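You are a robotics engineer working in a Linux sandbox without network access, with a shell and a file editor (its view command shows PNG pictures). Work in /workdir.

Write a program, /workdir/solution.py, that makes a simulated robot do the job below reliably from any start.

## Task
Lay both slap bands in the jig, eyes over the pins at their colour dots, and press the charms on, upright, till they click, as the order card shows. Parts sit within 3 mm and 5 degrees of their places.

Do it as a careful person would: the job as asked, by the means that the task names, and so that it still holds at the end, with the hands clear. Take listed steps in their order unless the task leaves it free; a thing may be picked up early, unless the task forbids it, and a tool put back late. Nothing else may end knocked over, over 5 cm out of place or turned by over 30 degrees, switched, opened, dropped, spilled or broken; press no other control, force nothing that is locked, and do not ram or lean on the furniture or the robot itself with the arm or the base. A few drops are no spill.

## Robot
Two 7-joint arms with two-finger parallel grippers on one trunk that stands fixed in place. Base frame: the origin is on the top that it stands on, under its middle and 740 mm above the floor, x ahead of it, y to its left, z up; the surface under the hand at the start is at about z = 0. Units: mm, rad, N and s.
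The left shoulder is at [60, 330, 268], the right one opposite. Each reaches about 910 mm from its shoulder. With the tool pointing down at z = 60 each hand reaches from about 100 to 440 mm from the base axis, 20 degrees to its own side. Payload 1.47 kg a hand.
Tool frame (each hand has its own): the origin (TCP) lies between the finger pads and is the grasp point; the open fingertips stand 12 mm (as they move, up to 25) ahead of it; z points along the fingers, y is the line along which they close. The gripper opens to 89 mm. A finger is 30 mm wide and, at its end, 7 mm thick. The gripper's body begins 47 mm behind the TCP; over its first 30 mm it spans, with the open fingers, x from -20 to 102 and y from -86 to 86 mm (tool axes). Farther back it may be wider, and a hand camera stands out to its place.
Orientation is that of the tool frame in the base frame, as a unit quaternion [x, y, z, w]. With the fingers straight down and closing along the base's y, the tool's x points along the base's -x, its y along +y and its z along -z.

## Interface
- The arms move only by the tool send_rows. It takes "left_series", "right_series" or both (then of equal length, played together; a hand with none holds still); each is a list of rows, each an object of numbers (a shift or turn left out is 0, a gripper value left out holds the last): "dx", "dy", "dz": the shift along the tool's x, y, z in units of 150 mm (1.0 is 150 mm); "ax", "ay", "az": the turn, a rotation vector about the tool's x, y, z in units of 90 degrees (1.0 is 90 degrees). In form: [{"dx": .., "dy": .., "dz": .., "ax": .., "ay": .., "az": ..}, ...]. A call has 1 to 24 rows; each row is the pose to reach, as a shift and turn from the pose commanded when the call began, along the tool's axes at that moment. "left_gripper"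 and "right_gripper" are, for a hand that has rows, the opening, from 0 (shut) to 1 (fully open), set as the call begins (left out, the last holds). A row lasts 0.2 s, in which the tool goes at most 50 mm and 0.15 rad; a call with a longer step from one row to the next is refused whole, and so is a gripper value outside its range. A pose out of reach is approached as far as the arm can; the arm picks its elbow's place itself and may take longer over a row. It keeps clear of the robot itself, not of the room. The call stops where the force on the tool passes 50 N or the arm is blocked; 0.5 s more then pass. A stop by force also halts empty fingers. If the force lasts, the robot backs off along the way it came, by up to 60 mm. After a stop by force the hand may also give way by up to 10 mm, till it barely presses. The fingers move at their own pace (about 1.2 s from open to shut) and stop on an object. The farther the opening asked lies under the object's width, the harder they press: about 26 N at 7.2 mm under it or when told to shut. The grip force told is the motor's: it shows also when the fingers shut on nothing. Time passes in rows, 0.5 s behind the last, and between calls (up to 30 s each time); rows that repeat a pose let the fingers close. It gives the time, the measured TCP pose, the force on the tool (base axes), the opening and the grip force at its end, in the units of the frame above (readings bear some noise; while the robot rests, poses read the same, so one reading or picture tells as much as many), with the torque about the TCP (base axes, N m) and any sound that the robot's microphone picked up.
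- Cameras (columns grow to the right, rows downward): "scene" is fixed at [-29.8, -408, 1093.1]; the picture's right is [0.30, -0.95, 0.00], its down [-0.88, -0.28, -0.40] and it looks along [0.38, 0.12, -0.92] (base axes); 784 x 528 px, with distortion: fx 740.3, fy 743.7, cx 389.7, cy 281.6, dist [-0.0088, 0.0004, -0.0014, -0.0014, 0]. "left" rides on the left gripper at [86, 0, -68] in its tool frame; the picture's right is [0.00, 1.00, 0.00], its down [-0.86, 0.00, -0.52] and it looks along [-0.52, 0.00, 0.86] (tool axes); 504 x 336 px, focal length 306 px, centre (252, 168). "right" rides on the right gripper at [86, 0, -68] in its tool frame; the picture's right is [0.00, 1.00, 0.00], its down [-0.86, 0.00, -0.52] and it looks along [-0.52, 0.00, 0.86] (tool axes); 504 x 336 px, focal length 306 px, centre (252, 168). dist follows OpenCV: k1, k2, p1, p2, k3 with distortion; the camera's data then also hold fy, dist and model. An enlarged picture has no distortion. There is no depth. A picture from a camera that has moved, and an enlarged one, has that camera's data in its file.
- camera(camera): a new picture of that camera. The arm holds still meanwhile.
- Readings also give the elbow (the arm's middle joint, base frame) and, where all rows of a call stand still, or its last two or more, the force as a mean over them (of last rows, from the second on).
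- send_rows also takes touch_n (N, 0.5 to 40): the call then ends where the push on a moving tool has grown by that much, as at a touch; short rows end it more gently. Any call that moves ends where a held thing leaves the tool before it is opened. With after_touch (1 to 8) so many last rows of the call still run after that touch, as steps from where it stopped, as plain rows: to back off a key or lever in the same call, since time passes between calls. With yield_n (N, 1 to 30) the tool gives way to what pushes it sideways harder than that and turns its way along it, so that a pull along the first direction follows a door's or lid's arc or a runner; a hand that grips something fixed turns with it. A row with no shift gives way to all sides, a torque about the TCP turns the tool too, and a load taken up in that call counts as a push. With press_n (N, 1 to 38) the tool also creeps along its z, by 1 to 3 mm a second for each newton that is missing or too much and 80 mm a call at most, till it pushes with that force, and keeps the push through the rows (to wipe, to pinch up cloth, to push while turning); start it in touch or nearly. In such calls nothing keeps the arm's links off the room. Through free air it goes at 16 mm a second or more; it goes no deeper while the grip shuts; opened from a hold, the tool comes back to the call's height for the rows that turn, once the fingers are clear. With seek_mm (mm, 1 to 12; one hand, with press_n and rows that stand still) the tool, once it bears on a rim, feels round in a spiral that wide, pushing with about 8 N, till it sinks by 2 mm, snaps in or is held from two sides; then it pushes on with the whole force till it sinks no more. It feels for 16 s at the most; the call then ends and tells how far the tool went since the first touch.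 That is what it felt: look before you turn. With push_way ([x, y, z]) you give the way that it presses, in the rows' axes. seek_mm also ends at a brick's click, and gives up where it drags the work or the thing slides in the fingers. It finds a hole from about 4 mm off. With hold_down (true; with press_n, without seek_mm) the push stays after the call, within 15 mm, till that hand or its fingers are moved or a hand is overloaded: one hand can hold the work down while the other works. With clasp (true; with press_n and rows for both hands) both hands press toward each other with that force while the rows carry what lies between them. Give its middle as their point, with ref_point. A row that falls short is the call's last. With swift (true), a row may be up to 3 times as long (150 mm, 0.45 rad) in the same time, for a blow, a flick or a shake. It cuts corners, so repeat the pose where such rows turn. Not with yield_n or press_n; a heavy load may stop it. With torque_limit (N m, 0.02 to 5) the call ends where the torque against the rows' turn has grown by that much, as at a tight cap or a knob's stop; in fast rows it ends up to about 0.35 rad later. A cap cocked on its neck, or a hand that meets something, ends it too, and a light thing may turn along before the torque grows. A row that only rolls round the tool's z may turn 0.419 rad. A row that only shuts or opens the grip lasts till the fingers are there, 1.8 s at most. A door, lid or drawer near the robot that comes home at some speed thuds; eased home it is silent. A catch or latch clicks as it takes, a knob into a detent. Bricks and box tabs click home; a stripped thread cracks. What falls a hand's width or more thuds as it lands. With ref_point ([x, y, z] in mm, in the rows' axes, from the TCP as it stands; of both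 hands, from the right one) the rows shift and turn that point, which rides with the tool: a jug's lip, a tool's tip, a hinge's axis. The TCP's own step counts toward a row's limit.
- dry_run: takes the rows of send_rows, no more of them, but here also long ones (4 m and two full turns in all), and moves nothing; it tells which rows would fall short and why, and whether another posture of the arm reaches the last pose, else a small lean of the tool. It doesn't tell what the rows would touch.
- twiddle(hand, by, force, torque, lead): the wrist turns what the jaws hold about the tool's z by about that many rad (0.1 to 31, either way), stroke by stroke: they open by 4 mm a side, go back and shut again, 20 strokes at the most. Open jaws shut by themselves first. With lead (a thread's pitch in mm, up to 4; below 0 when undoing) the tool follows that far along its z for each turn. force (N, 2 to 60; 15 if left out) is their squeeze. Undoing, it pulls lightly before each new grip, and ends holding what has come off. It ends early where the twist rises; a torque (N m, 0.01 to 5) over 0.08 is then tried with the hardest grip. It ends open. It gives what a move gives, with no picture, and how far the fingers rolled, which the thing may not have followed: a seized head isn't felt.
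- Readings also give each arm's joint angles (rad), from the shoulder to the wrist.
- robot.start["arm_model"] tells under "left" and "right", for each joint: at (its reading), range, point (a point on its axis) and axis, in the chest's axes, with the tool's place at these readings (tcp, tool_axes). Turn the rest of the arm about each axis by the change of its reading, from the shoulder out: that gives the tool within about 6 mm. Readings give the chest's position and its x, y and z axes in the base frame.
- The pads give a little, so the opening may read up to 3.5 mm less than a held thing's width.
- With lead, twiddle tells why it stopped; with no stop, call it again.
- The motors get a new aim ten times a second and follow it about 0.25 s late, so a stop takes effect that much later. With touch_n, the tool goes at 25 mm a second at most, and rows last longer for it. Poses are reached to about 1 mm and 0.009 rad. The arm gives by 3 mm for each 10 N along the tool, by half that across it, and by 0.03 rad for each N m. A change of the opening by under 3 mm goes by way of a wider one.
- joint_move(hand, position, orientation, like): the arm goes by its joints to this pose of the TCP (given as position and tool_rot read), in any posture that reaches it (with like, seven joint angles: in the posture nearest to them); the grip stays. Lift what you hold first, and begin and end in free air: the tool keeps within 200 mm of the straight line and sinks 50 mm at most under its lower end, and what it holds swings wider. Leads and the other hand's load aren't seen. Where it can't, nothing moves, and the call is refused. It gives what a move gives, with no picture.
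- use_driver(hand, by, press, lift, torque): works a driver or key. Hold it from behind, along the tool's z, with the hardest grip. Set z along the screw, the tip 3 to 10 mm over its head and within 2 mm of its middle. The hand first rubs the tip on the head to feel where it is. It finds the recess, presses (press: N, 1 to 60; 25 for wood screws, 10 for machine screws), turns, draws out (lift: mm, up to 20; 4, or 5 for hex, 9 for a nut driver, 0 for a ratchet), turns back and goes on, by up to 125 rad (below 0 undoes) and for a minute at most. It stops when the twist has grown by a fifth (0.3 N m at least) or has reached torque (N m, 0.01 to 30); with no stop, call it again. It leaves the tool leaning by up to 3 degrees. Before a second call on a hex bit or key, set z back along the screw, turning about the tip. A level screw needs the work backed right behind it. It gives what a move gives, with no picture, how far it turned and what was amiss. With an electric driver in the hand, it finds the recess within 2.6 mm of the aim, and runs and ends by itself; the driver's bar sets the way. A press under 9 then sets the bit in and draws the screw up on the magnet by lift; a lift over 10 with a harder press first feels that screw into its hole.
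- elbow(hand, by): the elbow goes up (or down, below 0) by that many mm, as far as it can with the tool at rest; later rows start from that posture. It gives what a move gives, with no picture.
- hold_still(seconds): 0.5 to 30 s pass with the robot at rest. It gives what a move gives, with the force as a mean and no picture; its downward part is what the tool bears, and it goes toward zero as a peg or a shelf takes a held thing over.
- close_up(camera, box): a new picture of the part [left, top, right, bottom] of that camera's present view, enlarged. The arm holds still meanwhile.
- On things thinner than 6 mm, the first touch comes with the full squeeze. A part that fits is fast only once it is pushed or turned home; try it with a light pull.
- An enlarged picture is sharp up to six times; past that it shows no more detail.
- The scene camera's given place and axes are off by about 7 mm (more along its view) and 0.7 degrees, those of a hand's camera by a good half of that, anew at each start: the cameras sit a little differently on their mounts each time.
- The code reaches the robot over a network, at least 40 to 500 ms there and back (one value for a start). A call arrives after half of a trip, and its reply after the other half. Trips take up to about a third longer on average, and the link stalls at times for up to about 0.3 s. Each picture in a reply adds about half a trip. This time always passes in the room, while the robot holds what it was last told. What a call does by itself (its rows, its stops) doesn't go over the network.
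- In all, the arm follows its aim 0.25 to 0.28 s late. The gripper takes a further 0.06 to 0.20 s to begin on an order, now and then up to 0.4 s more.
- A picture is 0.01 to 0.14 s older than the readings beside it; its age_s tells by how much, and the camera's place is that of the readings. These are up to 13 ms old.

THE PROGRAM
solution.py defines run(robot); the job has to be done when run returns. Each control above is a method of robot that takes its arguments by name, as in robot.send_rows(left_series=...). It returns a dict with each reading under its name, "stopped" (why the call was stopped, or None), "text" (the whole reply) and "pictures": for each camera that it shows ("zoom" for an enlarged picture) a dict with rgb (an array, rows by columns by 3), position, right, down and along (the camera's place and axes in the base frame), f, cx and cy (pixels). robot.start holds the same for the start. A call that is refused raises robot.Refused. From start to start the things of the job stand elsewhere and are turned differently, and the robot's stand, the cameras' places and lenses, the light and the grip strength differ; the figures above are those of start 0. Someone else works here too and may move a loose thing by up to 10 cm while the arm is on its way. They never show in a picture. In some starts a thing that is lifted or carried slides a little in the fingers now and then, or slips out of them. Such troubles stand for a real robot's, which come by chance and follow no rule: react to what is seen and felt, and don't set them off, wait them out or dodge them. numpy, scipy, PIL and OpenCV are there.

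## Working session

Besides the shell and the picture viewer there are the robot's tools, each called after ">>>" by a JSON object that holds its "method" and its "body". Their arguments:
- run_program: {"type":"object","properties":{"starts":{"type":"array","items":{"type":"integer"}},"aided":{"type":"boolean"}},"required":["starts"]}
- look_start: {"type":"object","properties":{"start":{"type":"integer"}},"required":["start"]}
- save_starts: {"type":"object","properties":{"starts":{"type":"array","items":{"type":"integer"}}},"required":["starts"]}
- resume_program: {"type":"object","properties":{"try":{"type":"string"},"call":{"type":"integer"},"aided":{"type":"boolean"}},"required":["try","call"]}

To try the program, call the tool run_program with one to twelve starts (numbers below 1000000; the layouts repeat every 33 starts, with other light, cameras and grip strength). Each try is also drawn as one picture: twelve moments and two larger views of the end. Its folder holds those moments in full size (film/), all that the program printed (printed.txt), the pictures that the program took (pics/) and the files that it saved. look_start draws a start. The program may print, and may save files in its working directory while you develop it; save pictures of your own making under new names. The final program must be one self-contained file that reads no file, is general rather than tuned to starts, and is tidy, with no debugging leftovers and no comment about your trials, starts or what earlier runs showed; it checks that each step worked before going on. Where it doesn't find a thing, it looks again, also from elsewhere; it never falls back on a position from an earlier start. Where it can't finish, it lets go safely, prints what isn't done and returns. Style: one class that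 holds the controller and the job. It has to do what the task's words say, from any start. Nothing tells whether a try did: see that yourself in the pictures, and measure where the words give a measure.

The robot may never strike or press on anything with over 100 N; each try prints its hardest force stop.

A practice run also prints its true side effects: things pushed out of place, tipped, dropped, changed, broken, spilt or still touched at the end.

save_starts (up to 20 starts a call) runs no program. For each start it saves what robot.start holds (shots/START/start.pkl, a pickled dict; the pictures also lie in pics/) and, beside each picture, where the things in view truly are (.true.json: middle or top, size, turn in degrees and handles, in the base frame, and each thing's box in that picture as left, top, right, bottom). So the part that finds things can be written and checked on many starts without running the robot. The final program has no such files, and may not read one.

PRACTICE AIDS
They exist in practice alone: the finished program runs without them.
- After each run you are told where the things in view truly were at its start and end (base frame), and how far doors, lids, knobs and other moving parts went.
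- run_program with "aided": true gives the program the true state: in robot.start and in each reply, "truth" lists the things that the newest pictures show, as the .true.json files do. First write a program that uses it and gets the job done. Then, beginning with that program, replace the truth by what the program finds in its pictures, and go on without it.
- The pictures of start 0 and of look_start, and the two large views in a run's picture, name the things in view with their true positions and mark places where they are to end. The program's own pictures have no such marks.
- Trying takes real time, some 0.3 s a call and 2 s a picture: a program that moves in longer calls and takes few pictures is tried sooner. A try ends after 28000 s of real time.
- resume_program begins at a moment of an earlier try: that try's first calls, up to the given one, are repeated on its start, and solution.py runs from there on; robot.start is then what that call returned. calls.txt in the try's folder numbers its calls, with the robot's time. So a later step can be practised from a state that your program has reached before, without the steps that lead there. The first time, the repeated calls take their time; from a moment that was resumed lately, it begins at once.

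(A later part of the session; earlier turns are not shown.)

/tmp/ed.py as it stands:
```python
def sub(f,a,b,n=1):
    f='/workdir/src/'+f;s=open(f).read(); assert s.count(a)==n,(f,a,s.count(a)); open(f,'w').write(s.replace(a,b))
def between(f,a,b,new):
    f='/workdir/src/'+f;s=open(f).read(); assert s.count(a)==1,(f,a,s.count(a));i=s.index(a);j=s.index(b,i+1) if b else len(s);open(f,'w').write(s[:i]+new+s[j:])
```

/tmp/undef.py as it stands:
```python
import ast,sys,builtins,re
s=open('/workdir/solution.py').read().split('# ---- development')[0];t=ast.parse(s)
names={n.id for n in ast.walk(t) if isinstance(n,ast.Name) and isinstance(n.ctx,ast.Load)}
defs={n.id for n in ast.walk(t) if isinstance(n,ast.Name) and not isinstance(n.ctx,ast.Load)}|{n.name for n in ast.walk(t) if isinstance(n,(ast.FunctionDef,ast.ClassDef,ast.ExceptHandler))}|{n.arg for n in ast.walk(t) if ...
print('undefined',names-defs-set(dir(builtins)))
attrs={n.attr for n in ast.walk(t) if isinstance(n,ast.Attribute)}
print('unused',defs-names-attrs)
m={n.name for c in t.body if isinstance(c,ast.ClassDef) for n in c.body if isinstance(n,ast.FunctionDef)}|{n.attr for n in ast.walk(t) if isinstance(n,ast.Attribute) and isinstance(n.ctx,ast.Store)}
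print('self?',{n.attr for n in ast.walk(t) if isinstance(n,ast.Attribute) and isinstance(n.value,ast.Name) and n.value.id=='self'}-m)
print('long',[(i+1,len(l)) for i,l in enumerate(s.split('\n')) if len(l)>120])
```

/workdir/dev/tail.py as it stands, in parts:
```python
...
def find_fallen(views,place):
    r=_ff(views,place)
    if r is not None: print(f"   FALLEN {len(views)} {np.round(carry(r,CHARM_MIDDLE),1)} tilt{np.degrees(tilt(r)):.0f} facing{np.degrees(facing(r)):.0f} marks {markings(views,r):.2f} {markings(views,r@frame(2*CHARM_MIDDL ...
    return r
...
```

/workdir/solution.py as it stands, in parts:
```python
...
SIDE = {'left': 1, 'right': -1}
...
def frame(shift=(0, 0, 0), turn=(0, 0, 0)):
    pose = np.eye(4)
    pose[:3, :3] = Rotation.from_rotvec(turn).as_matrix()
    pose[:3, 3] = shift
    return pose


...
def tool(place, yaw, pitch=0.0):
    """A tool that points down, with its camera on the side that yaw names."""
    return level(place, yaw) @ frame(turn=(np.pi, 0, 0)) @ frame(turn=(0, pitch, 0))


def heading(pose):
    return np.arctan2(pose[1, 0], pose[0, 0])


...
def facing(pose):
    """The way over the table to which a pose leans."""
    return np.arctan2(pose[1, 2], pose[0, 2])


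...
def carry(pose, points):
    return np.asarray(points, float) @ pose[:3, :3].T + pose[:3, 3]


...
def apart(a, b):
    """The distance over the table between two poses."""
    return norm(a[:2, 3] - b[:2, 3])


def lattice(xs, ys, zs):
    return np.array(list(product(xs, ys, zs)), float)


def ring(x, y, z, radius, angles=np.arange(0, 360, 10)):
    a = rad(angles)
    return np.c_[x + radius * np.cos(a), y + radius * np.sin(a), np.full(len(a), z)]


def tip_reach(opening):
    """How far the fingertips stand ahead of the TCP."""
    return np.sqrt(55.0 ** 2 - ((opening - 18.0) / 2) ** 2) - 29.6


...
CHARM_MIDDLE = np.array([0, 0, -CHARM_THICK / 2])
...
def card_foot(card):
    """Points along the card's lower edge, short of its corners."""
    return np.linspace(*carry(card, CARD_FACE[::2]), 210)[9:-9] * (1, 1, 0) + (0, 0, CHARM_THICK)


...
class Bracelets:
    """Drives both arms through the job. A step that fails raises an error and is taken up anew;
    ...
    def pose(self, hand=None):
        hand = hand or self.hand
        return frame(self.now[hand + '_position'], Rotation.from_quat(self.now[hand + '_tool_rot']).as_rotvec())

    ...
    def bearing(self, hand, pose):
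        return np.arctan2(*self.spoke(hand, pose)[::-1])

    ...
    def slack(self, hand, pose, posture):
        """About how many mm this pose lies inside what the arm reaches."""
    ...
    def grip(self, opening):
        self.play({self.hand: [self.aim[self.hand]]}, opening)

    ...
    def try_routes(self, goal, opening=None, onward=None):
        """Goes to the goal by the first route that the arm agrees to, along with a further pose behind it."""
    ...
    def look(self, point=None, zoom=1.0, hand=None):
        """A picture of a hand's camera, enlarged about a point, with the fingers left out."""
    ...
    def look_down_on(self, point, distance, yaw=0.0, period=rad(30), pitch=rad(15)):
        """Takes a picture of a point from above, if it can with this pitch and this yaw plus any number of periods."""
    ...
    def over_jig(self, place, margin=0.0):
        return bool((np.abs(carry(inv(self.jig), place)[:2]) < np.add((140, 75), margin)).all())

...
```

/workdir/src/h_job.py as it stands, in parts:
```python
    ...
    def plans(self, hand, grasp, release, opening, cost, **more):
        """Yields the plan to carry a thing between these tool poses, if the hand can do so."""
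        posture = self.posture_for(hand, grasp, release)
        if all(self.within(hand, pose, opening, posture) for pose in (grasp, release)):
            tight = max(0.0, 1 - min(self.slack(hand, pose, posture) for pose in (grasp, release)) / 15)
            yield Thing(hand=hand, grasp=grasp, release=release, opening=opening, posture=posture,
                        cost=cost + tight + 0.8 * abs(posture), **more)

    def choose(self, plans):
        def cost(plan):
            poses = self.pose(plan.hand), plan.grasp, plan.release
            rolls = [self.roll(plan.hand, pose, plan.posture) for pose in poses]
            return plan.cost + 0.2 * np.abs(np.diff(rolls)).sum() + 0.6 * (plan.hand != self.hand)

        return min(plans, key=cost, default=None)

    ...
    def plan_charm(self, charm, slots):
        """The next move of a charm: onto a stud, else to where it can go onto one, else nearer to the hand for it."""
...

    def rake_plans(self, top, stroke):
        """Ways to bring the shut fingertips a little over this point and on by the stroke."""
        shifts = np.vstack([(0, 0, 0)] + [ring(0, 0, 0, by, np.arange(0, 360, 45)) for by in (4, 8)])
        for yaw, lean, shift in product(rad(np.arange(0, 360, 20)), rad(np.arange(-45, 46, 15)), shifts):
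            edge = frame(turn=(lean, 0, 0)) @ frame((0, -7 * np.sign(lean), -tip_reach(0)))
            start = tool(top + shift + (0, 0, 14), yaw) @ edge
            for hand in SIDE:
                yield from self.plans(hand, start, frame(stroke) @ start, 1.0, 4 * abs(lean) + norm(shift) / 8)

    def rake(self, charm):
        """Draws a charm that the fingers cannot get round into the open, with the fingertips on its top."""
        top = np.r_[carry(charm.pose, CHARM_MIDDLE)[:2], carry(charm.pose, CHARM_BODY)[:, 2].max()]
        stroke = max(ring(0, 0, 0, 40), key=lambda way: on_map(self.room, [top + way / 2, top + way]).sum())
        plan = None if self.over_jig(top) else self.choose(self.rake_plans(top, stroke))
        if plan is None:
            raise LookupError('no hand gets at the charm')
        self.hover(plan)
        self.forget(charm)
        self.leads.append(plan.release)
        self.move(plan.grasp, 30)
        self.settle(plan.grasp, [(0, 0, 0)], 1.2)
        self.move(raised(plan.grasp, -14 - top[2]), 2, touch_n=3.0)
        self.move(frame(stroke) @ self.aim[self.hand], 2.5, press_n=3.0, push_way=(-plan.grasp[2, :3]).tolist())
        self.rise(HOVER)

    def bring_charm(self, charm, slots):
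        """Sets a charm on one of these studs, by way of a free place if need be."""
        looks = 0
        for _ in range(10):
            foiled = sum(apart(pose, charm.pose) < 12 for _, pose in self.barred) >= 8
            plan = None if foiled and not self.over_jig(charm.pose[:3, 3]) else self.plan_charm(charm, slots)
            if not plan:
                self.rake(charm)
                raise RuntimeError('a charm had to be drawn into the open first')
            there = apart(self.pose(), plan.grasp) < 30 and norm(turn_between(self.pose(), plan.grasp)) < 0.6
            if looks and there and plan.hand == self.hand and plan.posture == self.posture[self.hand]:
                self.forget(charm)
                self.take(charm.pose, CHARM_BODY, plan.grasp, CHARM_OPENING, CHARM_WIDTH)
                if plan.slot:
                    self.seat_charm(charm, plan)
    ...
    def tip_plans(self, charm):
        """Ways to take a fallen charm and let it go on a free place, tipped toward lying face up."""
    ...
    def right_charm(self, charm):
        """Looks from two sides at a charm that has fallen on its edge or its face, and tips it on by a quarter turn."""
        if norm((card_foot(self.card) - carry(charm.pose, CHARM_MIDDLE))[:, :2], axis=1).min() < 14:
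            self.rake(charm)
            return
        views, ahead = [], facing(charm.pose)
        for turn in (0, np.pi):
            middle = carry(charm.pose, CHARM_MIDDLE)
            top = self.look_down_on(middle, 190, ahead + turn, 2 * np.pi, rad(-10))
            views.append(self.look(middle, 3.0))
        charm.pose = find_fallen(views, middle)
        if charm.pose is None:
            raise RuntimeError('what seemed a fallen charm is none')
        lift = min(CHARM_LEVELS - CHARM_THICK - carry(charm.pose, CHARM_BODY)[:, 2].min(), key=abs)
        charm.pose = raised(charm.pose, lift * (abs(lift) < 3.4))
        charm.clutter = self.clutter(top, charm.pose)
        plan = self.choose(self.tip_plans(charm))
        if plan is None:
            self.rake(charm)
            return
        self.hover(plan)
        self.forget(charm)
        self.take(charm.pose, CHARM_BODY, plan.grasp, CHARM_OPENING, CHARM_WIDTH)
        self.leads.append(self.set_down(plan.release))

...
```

View /workdir/v/a.png

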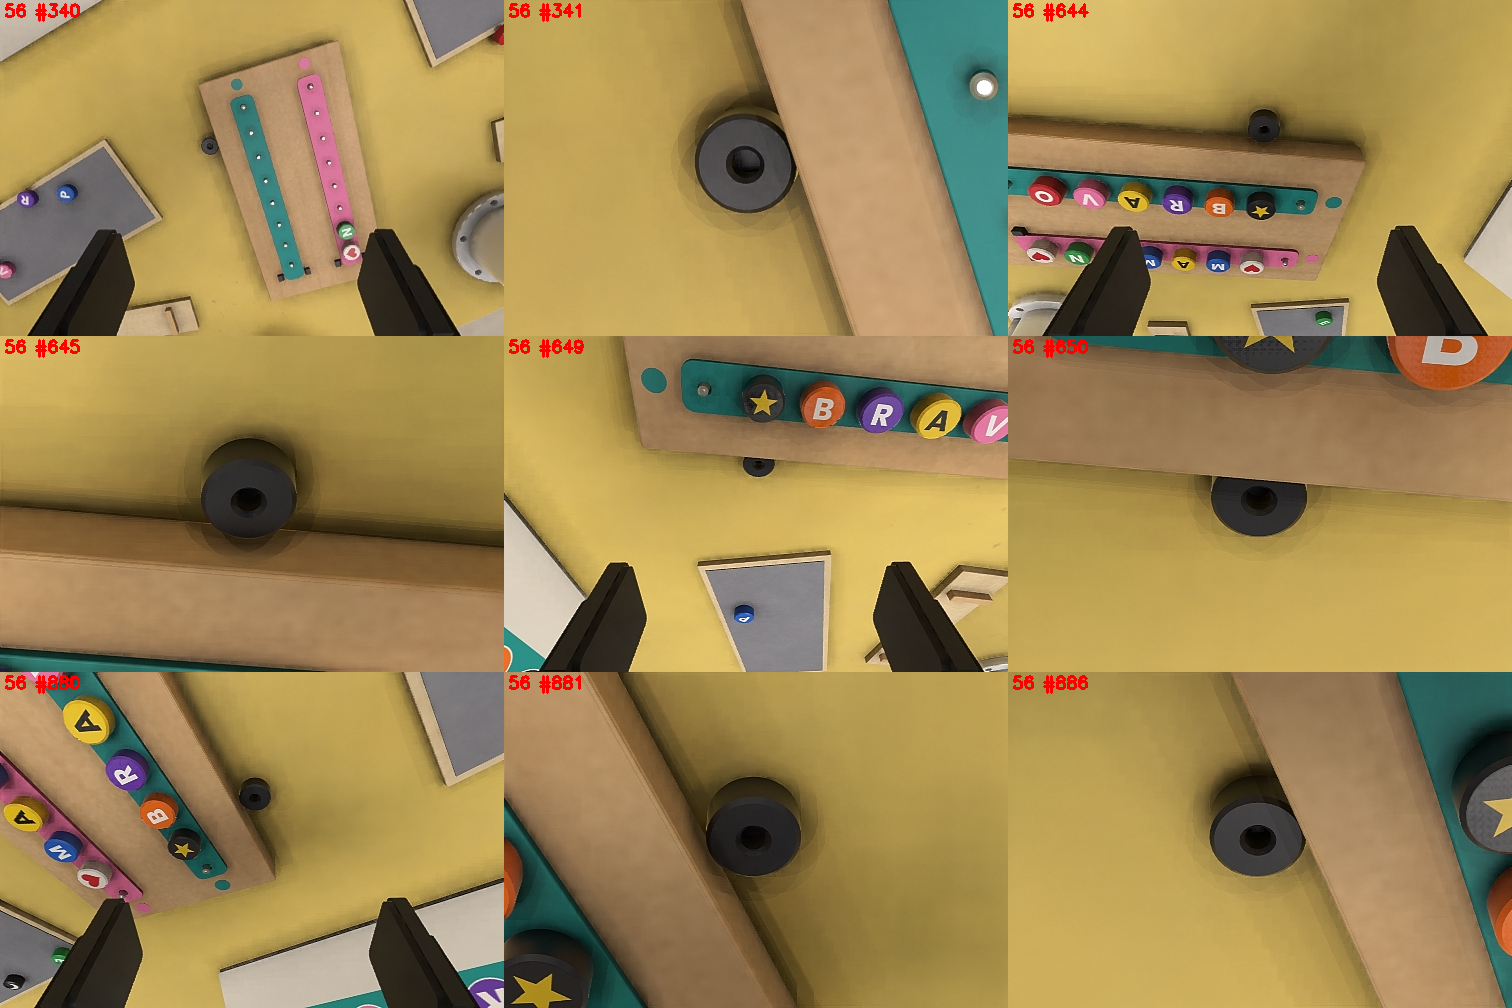

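```bash
cd /workdir; cat src/a_head.py; cat dev/x_foot.py
```

```text
"""Lays two slap bands in their jig and presses charms onto them as the order card shows.

Everything is found with the two hand cameras. Lengths are in mm, angles in rad, poses are 4 x 4
matrices in the base frame. The x axis of the jig and of a band runs from the eye to the far end;
the y axis of a charm points to the top of its sign. The origin of each lies in its top face.
"""
from contextlib import contextmanager, suppress
from functools import lru_cache
from itertools import islice, product
from types import SimpleNamespace as Thing

import cv2
import numpy as np
from numpy import radians as rad
from numpy.linalg import inv, norm
from scipy import ndimage
from scipy.spatial.transform import Rotation

SIDE = {'left': 1, 'right': -1}
OTHER = {'left': 'right', 'right': 'left'}
PICTURE = np.array([504, 336])
CAMERA_PLACE = (86.5, 0.0, -68.0)

JIG_TOP = 20.0
LANES = (36.0, -36.0)
EYE_X = -104.0
STUDS_X = -76.0 + 28.0 * np.arange(7)
DOTS = np.array([[-128.0, y, 0.0] for y in LANES])
GUIDES = np.array([[108.0, y + side * 16.8, 2.5] for y in LANES for side in (1, -1)])
BAND_THICK, BAND_WIDTH, REST_TOP, RIDGE_X = 3.0, 25.0, 16.0, 70.0
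CHARM_THICK, CHARM_WIDTH, BOARD_TOP = 10.0, 20.0, 7.0
CHARM_LEVELS = CHARM_THICK + np.array([0.0, BOARD_TOP, JIG_TOP, JIG_TOP + BAND_THICK])
LEANING, FALLEN = rad(11), rad(58)


# ---------------------------------------------------------------- geometry

def wrap(angle, period=2 * np.pi):
    return (angle + period / 2) % period - period / 2


def frame(shift=(0, 0, 0), turn=(0, 0, 0)):
    pose = np.eye(4)
    pose[:3, :3] = Rotation.from_rotvec(turn).as_matrix()
    pose[:3, 3] = shift
    return pose


def level(place, yaw):
    return frame(place, (0, 0, yaw))


def tool(place, yaw, pitch=0.0):
    """A tool that points down, with its camera on the side that yaw names."""
    return level(place, yaw) @ frame(turn=(np.pi, 0, 0)) @ frame(turn=(0, pitch, 0))


def heading(pose):
    return np.arctan2(pose[1, 0], pose[0, 0])


def tilt(pose):
    return np.arccos(np.clip(pose[2, 2], -1, 1))


def facing(pose):
    """The way over the table to which a pose leans."""
    return np.arctan2(pose[1, 2], pose[0, 2])


def turn_between(a, b):
    return Rotation.from_matrix(a[:3, :3].T @ b[:3, :3]).as_rotvec()


def carry(pose, points):
    return np.asarray(points, float) @ pose[:3, :3].T + pose[:3, 3]


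def raised(pose, by):
    return frame((0, 0, by)) @ pose


def apart(a, b):
    """The distance over the table between two poses."""
    return norm(a[:2, 3] - b[:2, 3])


def lattice(xs, ys, zs):
    return np.array(list(product(xs, ys, zs)), float)


def ring(x, y, z, radius, angles=np.arange(0, 360, 10)):
    a = rad(angles)
    return np.c_[x + radius * np.cos(a), y + radius * np.sin(a), np.full(len(a), z)]


def tip_reach(opening):
    """How far the fingertips stand ahead of the TCP."""
    return np.sqrt(55.0 ** 2 - ((opening - 18.0) / 2) ** 2) - 29.6


def finger_corners(opening, side):
    """A convex body around one finger, in tool axes."""
    inner, tip = opening / 2, tip_reach(opening)
    return np.vstack([lattice((-15, 15), (side * inner, side * (inner + thick)), [tip - back])
                      for back, thick in ((0, 7), (28, 15), (62, 34))])


# ---------------------------------------------------------------- shapes of the parts

def outline(points, hole=False, convex=True, weight=1.0, crease=False):
    """An outline where the thing's own colour ends or, for a crease, where the colour changes at all."""
    return Thing(points=np.asarray(points, float), sign=-1 if hole else 1, convex=convex, weight=weight, crease=crease)


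def band_corners():
    quarter = np.arange(0, 91, 15)
    corners = ((1, 1, 8.5, 0), (-1, 1, 6.0, 90), (-1, -1, 6.0, 180), (1, -1, 8.5, 270))
    return np.vstack([ring(sx * (115 - r), sy * (BAND_WIDTH / 2 - r), z, r, a + quarter)
                      for sx, sy, r, a in corners for z in (-0.3, 0.3 - BAND_THICK)])


def stud_outline(x):
    return outline(np.vstack([ring(x, 0, 3.6, 2.75), ring(x, 0, 5.0, 1.6)]), hole=True)


JIG = Thing(body=lattice(np.arange(-120, 121, 16), (-66, -8, 8, 66), [0]),
            parts=[outline(lattice((-139.7, 139.7), (-74.7, 74.7), (-0.5, -19.5)), weight=0.4)]
            + [outline(ring(*dot, 6.0), hole=True) for dot in DOTS]
            + [outline(guide + lattice((-3.9, 3.9), (-3.5, 3.5), (-2.5, 2.3)), hole=True) for guide in GUIDES])
BAND = Thing(body=lattice(np.arange(-90, 107, 7), (-7, 7), [0]),
             parts=[outline(band_corners()), outline(ring(EYE_X, 0, -1.5, 3.0), hole=True)]
             + [stud_outline(x) for x in STUDS_X])
LAID_BAND = Thing(body=lattice(np.arange(-110, 111, 2), (-9, -6, 6, 9), [0]),
                  parts=[BAND.parts[0], stud_outline(EYE_X), *BAND.parts[2:]])
BAND_BACK = Thing(body=BAND.body, parts=BAND.parts[:2])
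RIM = Thing(body=ring(0, 0, 0, 8.3),
            parts=[outline(np.vstack([ring(0, 0, z, r, np.arange(0, 360, 5))
                                      for z, r in ((0, 9), (-1, 10), (-9.4, 10))]), crease=True),
                   outline(ring(0, 0, 0, 9, np.arange(0, 360, 5)), weight=0.5, crease=True)])
BLANK = Thing(body=RIM.body,
              parts=[outline(np.vstack([RIM.parts[0].points, ring(0, 0, -CHARM_THICK, 9.4)]), crease=True)]
              + [outline(ring(0, 0, z, 3.4), crease=True) for z in (0, -CHARM_THICK)])
CHARM_MIDDLE = np.array([0, 0, -CHARM_THICK / 2])
CHARM_BODY, BAND_BODY = RIM.parts[0].points, lattice(np.linspace(-115, 115, 13), (-12.5, 12.5), (0, -BAND_THICK))


# ---- experiment: leave charms at the card's foot ----
_oldnext=Bracelets.next_charm
def _next(self,slots):
    if not self.charms or getattr(self,'hooked',0)>=3: return _oldnext(self,slots)
    self.hooked=getattr(self,'hooked',0)+1
    foot=card_foot(self.card);out=level((0,0,0),facing(self.card))[:3,0]
    k=self.hooked
    for idx in ({1:[60,150,100],2:[100,40,170],3:[140,75,20]}[k]):
      place=foot[idx]
      for charm in [c for c in self.charms if any(s.design is c.design for s in slots)]:
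        for hand in SIDE:
            gap,z=((8,0),(-14,50),(-2,25))[k-1]
            rel=tool((*(place+out*(gap+7))[:2],6+tip_reach(20)-2+z),facing(self.card))
            for yaw in rad(np.arange(0,360,30)):
                g=self.charm_grasp(charm.pose,yaw,-7)
                if self.slack(hand,rel,0)>10 and self.within(hand,g,32,0) and not underfoot(g,self.obstacles(charm)):
                    self.hover(Thing(hand=hand,grasp=g,opening=32,posture=0))
                    self.forget(charm);charm=self.measure_charm(charm.design,charm.pose[:3,3])
                    g=self.charm_grasp(charm.pose,yaw,-7)
                    self.take(charm.pose,CHARM_BODY,g,32,20)
                    self.travel(frame(40*out+(0,0,60))@rel)
                    self.move(raised(rel,20),10);self.move(rel,3,touch_n=3.0)
                    self.held=None;self.grip(32);self.move(frame(30*out+(0,0,80))@self.aim[self.hand],15)
                    print('HOOK left',k,np.round(place))
                    self.leads.append(frame(place));return
Bracelets.next_charm=_next
```

```bash
cd /tmp; cat > /tmp/e36.py <<'EOF'
from ed import *
sub('h_job.py',"""            foiled = sum(apart(pose, charm.pose) < 12 for _, pose in self.barred) >= 8
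            plan = None if foiled and not self.over_jig(charm.pose[:3, 3]) else self.plan_charm(charm, slots)
""","""            plan = None if self.foiled(charm) else self.plan_charm(charm, slots)
""")
between('h_job.py','    def rake_plans(self','    def rake(self','''    def foiled(self, charm):
        """Whether two grasps have failed on a charm that lies off the jig."""
        barred = sum(apart(pose, charm.pose) < 16 for _, pose in self.barred)
        return barred >= 8 and not self.over_jig(charm.pose[:3, 3])

    def rake_plans(self, top, stroke):
        """Ways to bring the shut fingertips a little over this point, clear of the jig, and on by the stroke."""
        shifts = np.vstack([(0, 0, 0)] + [ring(0, 0, 0, by, np.arange(0, 360, 45)) for by in (4, 8)])
        tips = lattice((-15, 0, 15), (-11, 11), [tip_reach(0) - 10])
        for yaw, lean, shift in product(rad(np.arange(0, 360, 20)), rad(np.arange(-45, 46, 15)), shifts):
            edge = frame(turn=(lean, 0, 0)) @ frame((0, -7 * np.sign(lean), -tip_reach(0)))
            start = tool(top + shift + (0, 0, 14), yaw) @ edge
            if not any(self.over_jig(point, 2.5) for point in carry(start, tips)):
                for hand in SIDE:
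                    yield from self.plans(hand, start, frame(stroke) @ start, 1.0, 4 * abs(lean) + norm(shift) / 8)

''')
between('h_job.py','        if norm((card_foot(self.card) - carry(charm.pose, CHARM_MIDDLE))','        if charm.pose is None:','''        def beside_jig(place, gap):
            return self.over_jig(place, gap) and not self.over_jig(place)

        views, middle, ahead = [], carry(charm.pose, CHARM_MIDDLE), facing(charm.pose)
        if norm((card_foot(self.card) - middle)[:, :2], axis=1).min() < 14:
            self.rake(charm)
            return
        if beside_jig(middle, 19):
            ahead = heading(self.jig) + np.pi / 2 * (abs(carry(inv(self.jig), middle)[0]) > 140)
        for turn in (0, np.pi):
            top = self.look_down_on(middle, 190, ahead + turn, 2 * np.pi, rad(-10))
            views.append(self.look(middle, 3.0))
        charm.pose = find_fallen(views, middle)
''')
sub('h_job.py',"""        plan = self.choose(self.tip_plans(charm))
""","""        hemmed_in = beside_jig(carry(charm.pose, CHARM_MIDDLE), 16) or self.foiled(charm)
        plan = None if hemmed_in else self.choose(self.tip_plans(charm))
""")
EOF
python3 /tmp/e36.py; cd /workdir; dev/build.sh; python3 /tmp/undef.py; cp solution.py /tmp/sol036.py; sed -n '/def right_charm/,/# ----/p' src/h_job.py; cat dev/tail.py | head -120
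```

```text
2087 solution.py
undefined set()
unused {None, '_', '__init__'}
self? set()
long []
    def right_charm(self, charm):
        """Looks from two sides at a charm that has fallen on its edge or its face, and tips it on by a quarter turn."""
        def beside_jig(place, gap):
            return self.over_jig(place, gap) and not self.over_jig(place)

        views, middle, ahead = [], carry(charm.pose, CHARM_MIDDLE), facing(charm.pose)
        if norm((card_foot(self.card) - middle)[:, :2], axis=1).min() < 14:
            self.rake(charm)
            return
        if beside_jig(middle, 19):
            ahead = heading(self.jig) + np.pi / 2 * (abs(carry(inv(self.jig), middle)[0]) > 140)
        for turn in (0, np.pi):
            top = self.look_down_on(middle, 190, ahead + turn, 2 * np.pi, rad(-10))
            views.append(self.look(middle, 3.0))
        charm.pose = find_fallen(views, middle)
        if charm.pose is None:
            raise RuntimeError('what seemed a fallen charm is none')
        lift = min(CHARM_LEVELS - CHARM_THICK - carry(charm.pose, CHARM_BODY)[:, 2].min(), key=abs)
        charm.pose = raised(charm.pose, lift * (abs(lift) < 3.4))
        charm.clutter = self.clutter(top, charm.pose)
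        hemmed_in = beside_jig(carry(charm.pose, CHARM_MIDDLE), 16) or self.foiled(charm)
        plan = None if hemmed_in else self.choose(self.tip_plans(charm))
        if plan is None:
            self.rake(charm)
            return
        self.hover(plan)
        self.forget(charm)
        self.take(charm.pose, CHARM_BODY, plan.grasp, CHARM_OPENING, CHARM_WIDTH)
        self.leads.append(self.set_down(plan.release))

    # ------------------------------------------------------------ putting charms on


# ---- development recorder ----
import pickle as _pk, sys as _sys, time as _time, traceback as _tb
def _six(T): return ' '.join(f'{v:.1f}' for v in [*T[:3,3]])+f' y{np.degrees(heading(T)):.2f} t{np.degrees(min(tilt(T),np.pi-tilt(T))):.1f}'
_SKIP=('play','move','look','run','step','_step','call','go','try_routes','<genexpr>','<listcomp>','fit','fit_band','laid_band','_wrapped','<module>','_refit')
def _who(n=2): return '/'.join([f.name for f in _tb.extract_stack()[:-1] if f.name not in _SKIP][-n:])
class _Rec:
    def __init__(s,robot):
        s.r=robot;s.start=robot.start;s.Refused=robot.Refused;s.f=open('rec.pkl','wb');s.n=0;s.t0=_time.time();_pk.dump(('start',{},dict(robot.start)),s.f)
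    def __getattr__(s,name):
        def call(**k):
            s.n+=1;st=_who()
            try: r=getattr(s.r,name)(**k)
            except s.Refused as x:
                print(f'#{s.n} {name} REFUSED {st} {x}');_pk.dump((name,k,str(x)),s.f);raise
            _pk.dump((name,k,{a:b for a,b in dict(r).items() if a!='pictures' or name=='close_up'}),s.f);s.f.flush()
            ex=[l[:260] for l in r['text'].split('\n') if l and not l.startswith(('time','left_','right_','chest','head')) and 'allow a turn' not in l]
            if name=='send_rows':
                o={a:b for a,b in k.items() if 'series' not in a}
                print(f"#{s.n} t{r['time']} {st} "+' '.join(f"{h[0].upper()}{len(k[h+'_series'])} {r[h+'_position']} F{r[h+'_wrist_force']} w{r[h+'_width']}" for h in SIDE if h+'_series' in k),{a.split('_')[-1] if 'grip' in a else a:np.round(b,2).tolist() for a,b in o.items()} or '',ex or '')
            elif name=='joint_move':
                print(f"#{s.n} t{r['time']} JOINT {_who(3)} {k['hand']} like{np.round(k['like'],1).tolist()} got{np.round(r[k['hand']+'_joint angles'],1).tolist()}",ex or '')
            elif name=='dry_run':
                if 'short' in r['text']: print(f'#{s.n} dry {st}',ex)
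            else: print(f"#{s.n} pic {st} {k.get('camera')} {k.get('box')}")
            return r
        return call
_fit,_size=fit,size_up
def fit(views,model,*a,**k):
    r=_fit(views,model,*a,**k);who=_who(1)
    if who not in('fit_charm','size_up','read_design','locate_band','locate_jig','measure_on_stud','find_fallen','find_rim','refit'):
        print(f"   fit {who} {'JIG' if model is JIG else 'BAND' if hasattr(model,'colour') else 'charm'} {_six(r.pose)} d{np.round(carry(inv(a[0]),r.pose[:3,3]),1)} s{r.score:.2f} {np.round(r.agree,1).tolist()}"+(f' seat {_six(r.seat)}' if k.get('calibrate') else ''))
    return r
def _idx(d): return [x is d for x in _job.designs].index(True)
def size_up(view,charm):
    r=_size(view,charm);print(f"   charm {_idx(charm.design)} {_six(r.pose)} s{r.score:.3f} k{r.printed[0,0]:.3f} {np.round(r.printed[:2,3],2)}");return r
_ff,_refit=find_fallen,refit
def find_fallen(views,place):
    r=_ff(views,place)
    if r is not None: print(f"   FALLEN {len(views)} {np.round(carry(r,CHARM_MIDDLE),1)} tilt{np.degrees(tilt(r)):.0f} facing{np.degrees(facing(r)):.0f} marks {markings(views,r):.2f} {markings(views,r@frame(2*CHARM_MIDDLE,(np.pi,0,0))):.3f}")
    return r
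def refit(view,charm,guess,*a):
    r=_refit(view,charm,guess,*a)
    if 'measure_on_stud' not in _who(1): print(f"   refit {_six(r.pose)} d{np.round(carry(inv(guess),r.pose[:3,3]),1)} s{r.score:.2f} like{r.likeness:.2f} {np.round(r.agree,1).tolist()}")
    return r
def _spy(name,show):
    old=getattr(Bracelets,name)
    def _wrapped(self,*a,**k):
        t=_time.process_time();r=old(self,*a,**k);print(f'   {name}',show(self,r,*a),f'cpu{_time.process_time()-t:.1f}');return r
    setattr(Bracelets,name,_wrapped)
_slot=lambda s,slot:[x is slot for x in s.slots].index(True)
_spy('measure_on_stud',lambda s,r,slot,seat:f'slot{_slot(s,slot)} d{_idx(slot.design)} '+('UNSEEN' if r is None else f'askew{np.degrees(r):.2f} off{np.round(carry(inv(s.slot_pose(slot)),slot.charm.pose[:3,3])[:2],1)} clicked{slot.clicked}'))
_spy('rake',lambda s,r,c:_six(c.pose))
_spy('plan_charm',lambda s,r,c,slots:'NONE' if not r else f"d{_idx(c.design)} {r.hand} p{r.posture} cost{r.cost:.1f} {'slot%d'%_slot(s,r.slot) if r.slot else 'RELAY'} {_six(r.grasp)} > {_six(r.release)}")
_spy('find_band',lambda s,r,lane:_six(r))
_spy('check_band',lambda s,r,lane:lane.done)
_spy('survey',lambda s,r,*a:sorted(_idx(c.design) for c in s.charms))
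_oldstep=Bracelets.step
def _step(self):
    try: return _oldstep(self)
    except (RuntimeError,LookupError) as x:
        if type(x) in (IndexError,KeyError): print("BUG",_tb.format_exc())
        raise
    except Exception:
        print('BUG',_tb.format_exc());raise
Bracelets.step=_step
def run(robot):
    global _job
    out=_sys.stdout;_sys.stdout=open('log.txt','w',buffering=1);t0=_time.time()
    try:
        _job=Bracelets(_Rec(robot));_job.run()
    except Exception:
        print(_tb.format_exc())
    print('real',round(_time.time()-t0),'sim',_job.now['time'])
    _sys.stdout=out
    L=open('log.txt').read().split('\n');print('\n'.join(l[:110] for l in L[:-3] if l.startswith(('Setback','While')))[-400:]);print('\n'.join(L[-3:]))
```

```bash
cd /workdir; cat > dev/x_drop.py <<'EOF'


# ---- experiment: drop charms over and round the jig ----
_oldseat=Bracelets.seat_charm
def _seat(self,charm,plan):
    rng=self.__dict__.setdefault('rng',np.random.default_rng(int(abs(self.jig[0,3]*1000))))
    n=getattr(self,'dropped',0)
    if norm(self.jig[:2,3]-(253,-141))>6 and n<4 and rng.random()<0.4:
        for _ in range(50):
            p=carry(self.jig,(rng.uniform(-160,160),rng.uniform(-100,100),0))
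            goal=tool((*p[:2],rng.uniform(90,110)),self.bearing(self.hand,frame(p))+rng.uniform(-1.5,1.5),rng.uniform(0,0.9))
            if self.posture[self.hand]==0 and self.slack(self.hand,goal,0)>20 and self.try_routes(goal):
                self.dropped=n+1
                self.held=None;self.grip(32);self.leads.append(self.pose());raise RuntimeError('HOOK drop')
    return _oldseat(self,charm,plan)
Bracelets.seat_charm=_seat
EOF
cat dev/x_drop.py >> solution.py; cp solution.py /tmp/sol036.py; python3 -c "import ast;ast.parse(open('solution.py').read())"
```

```text
(no output)
```

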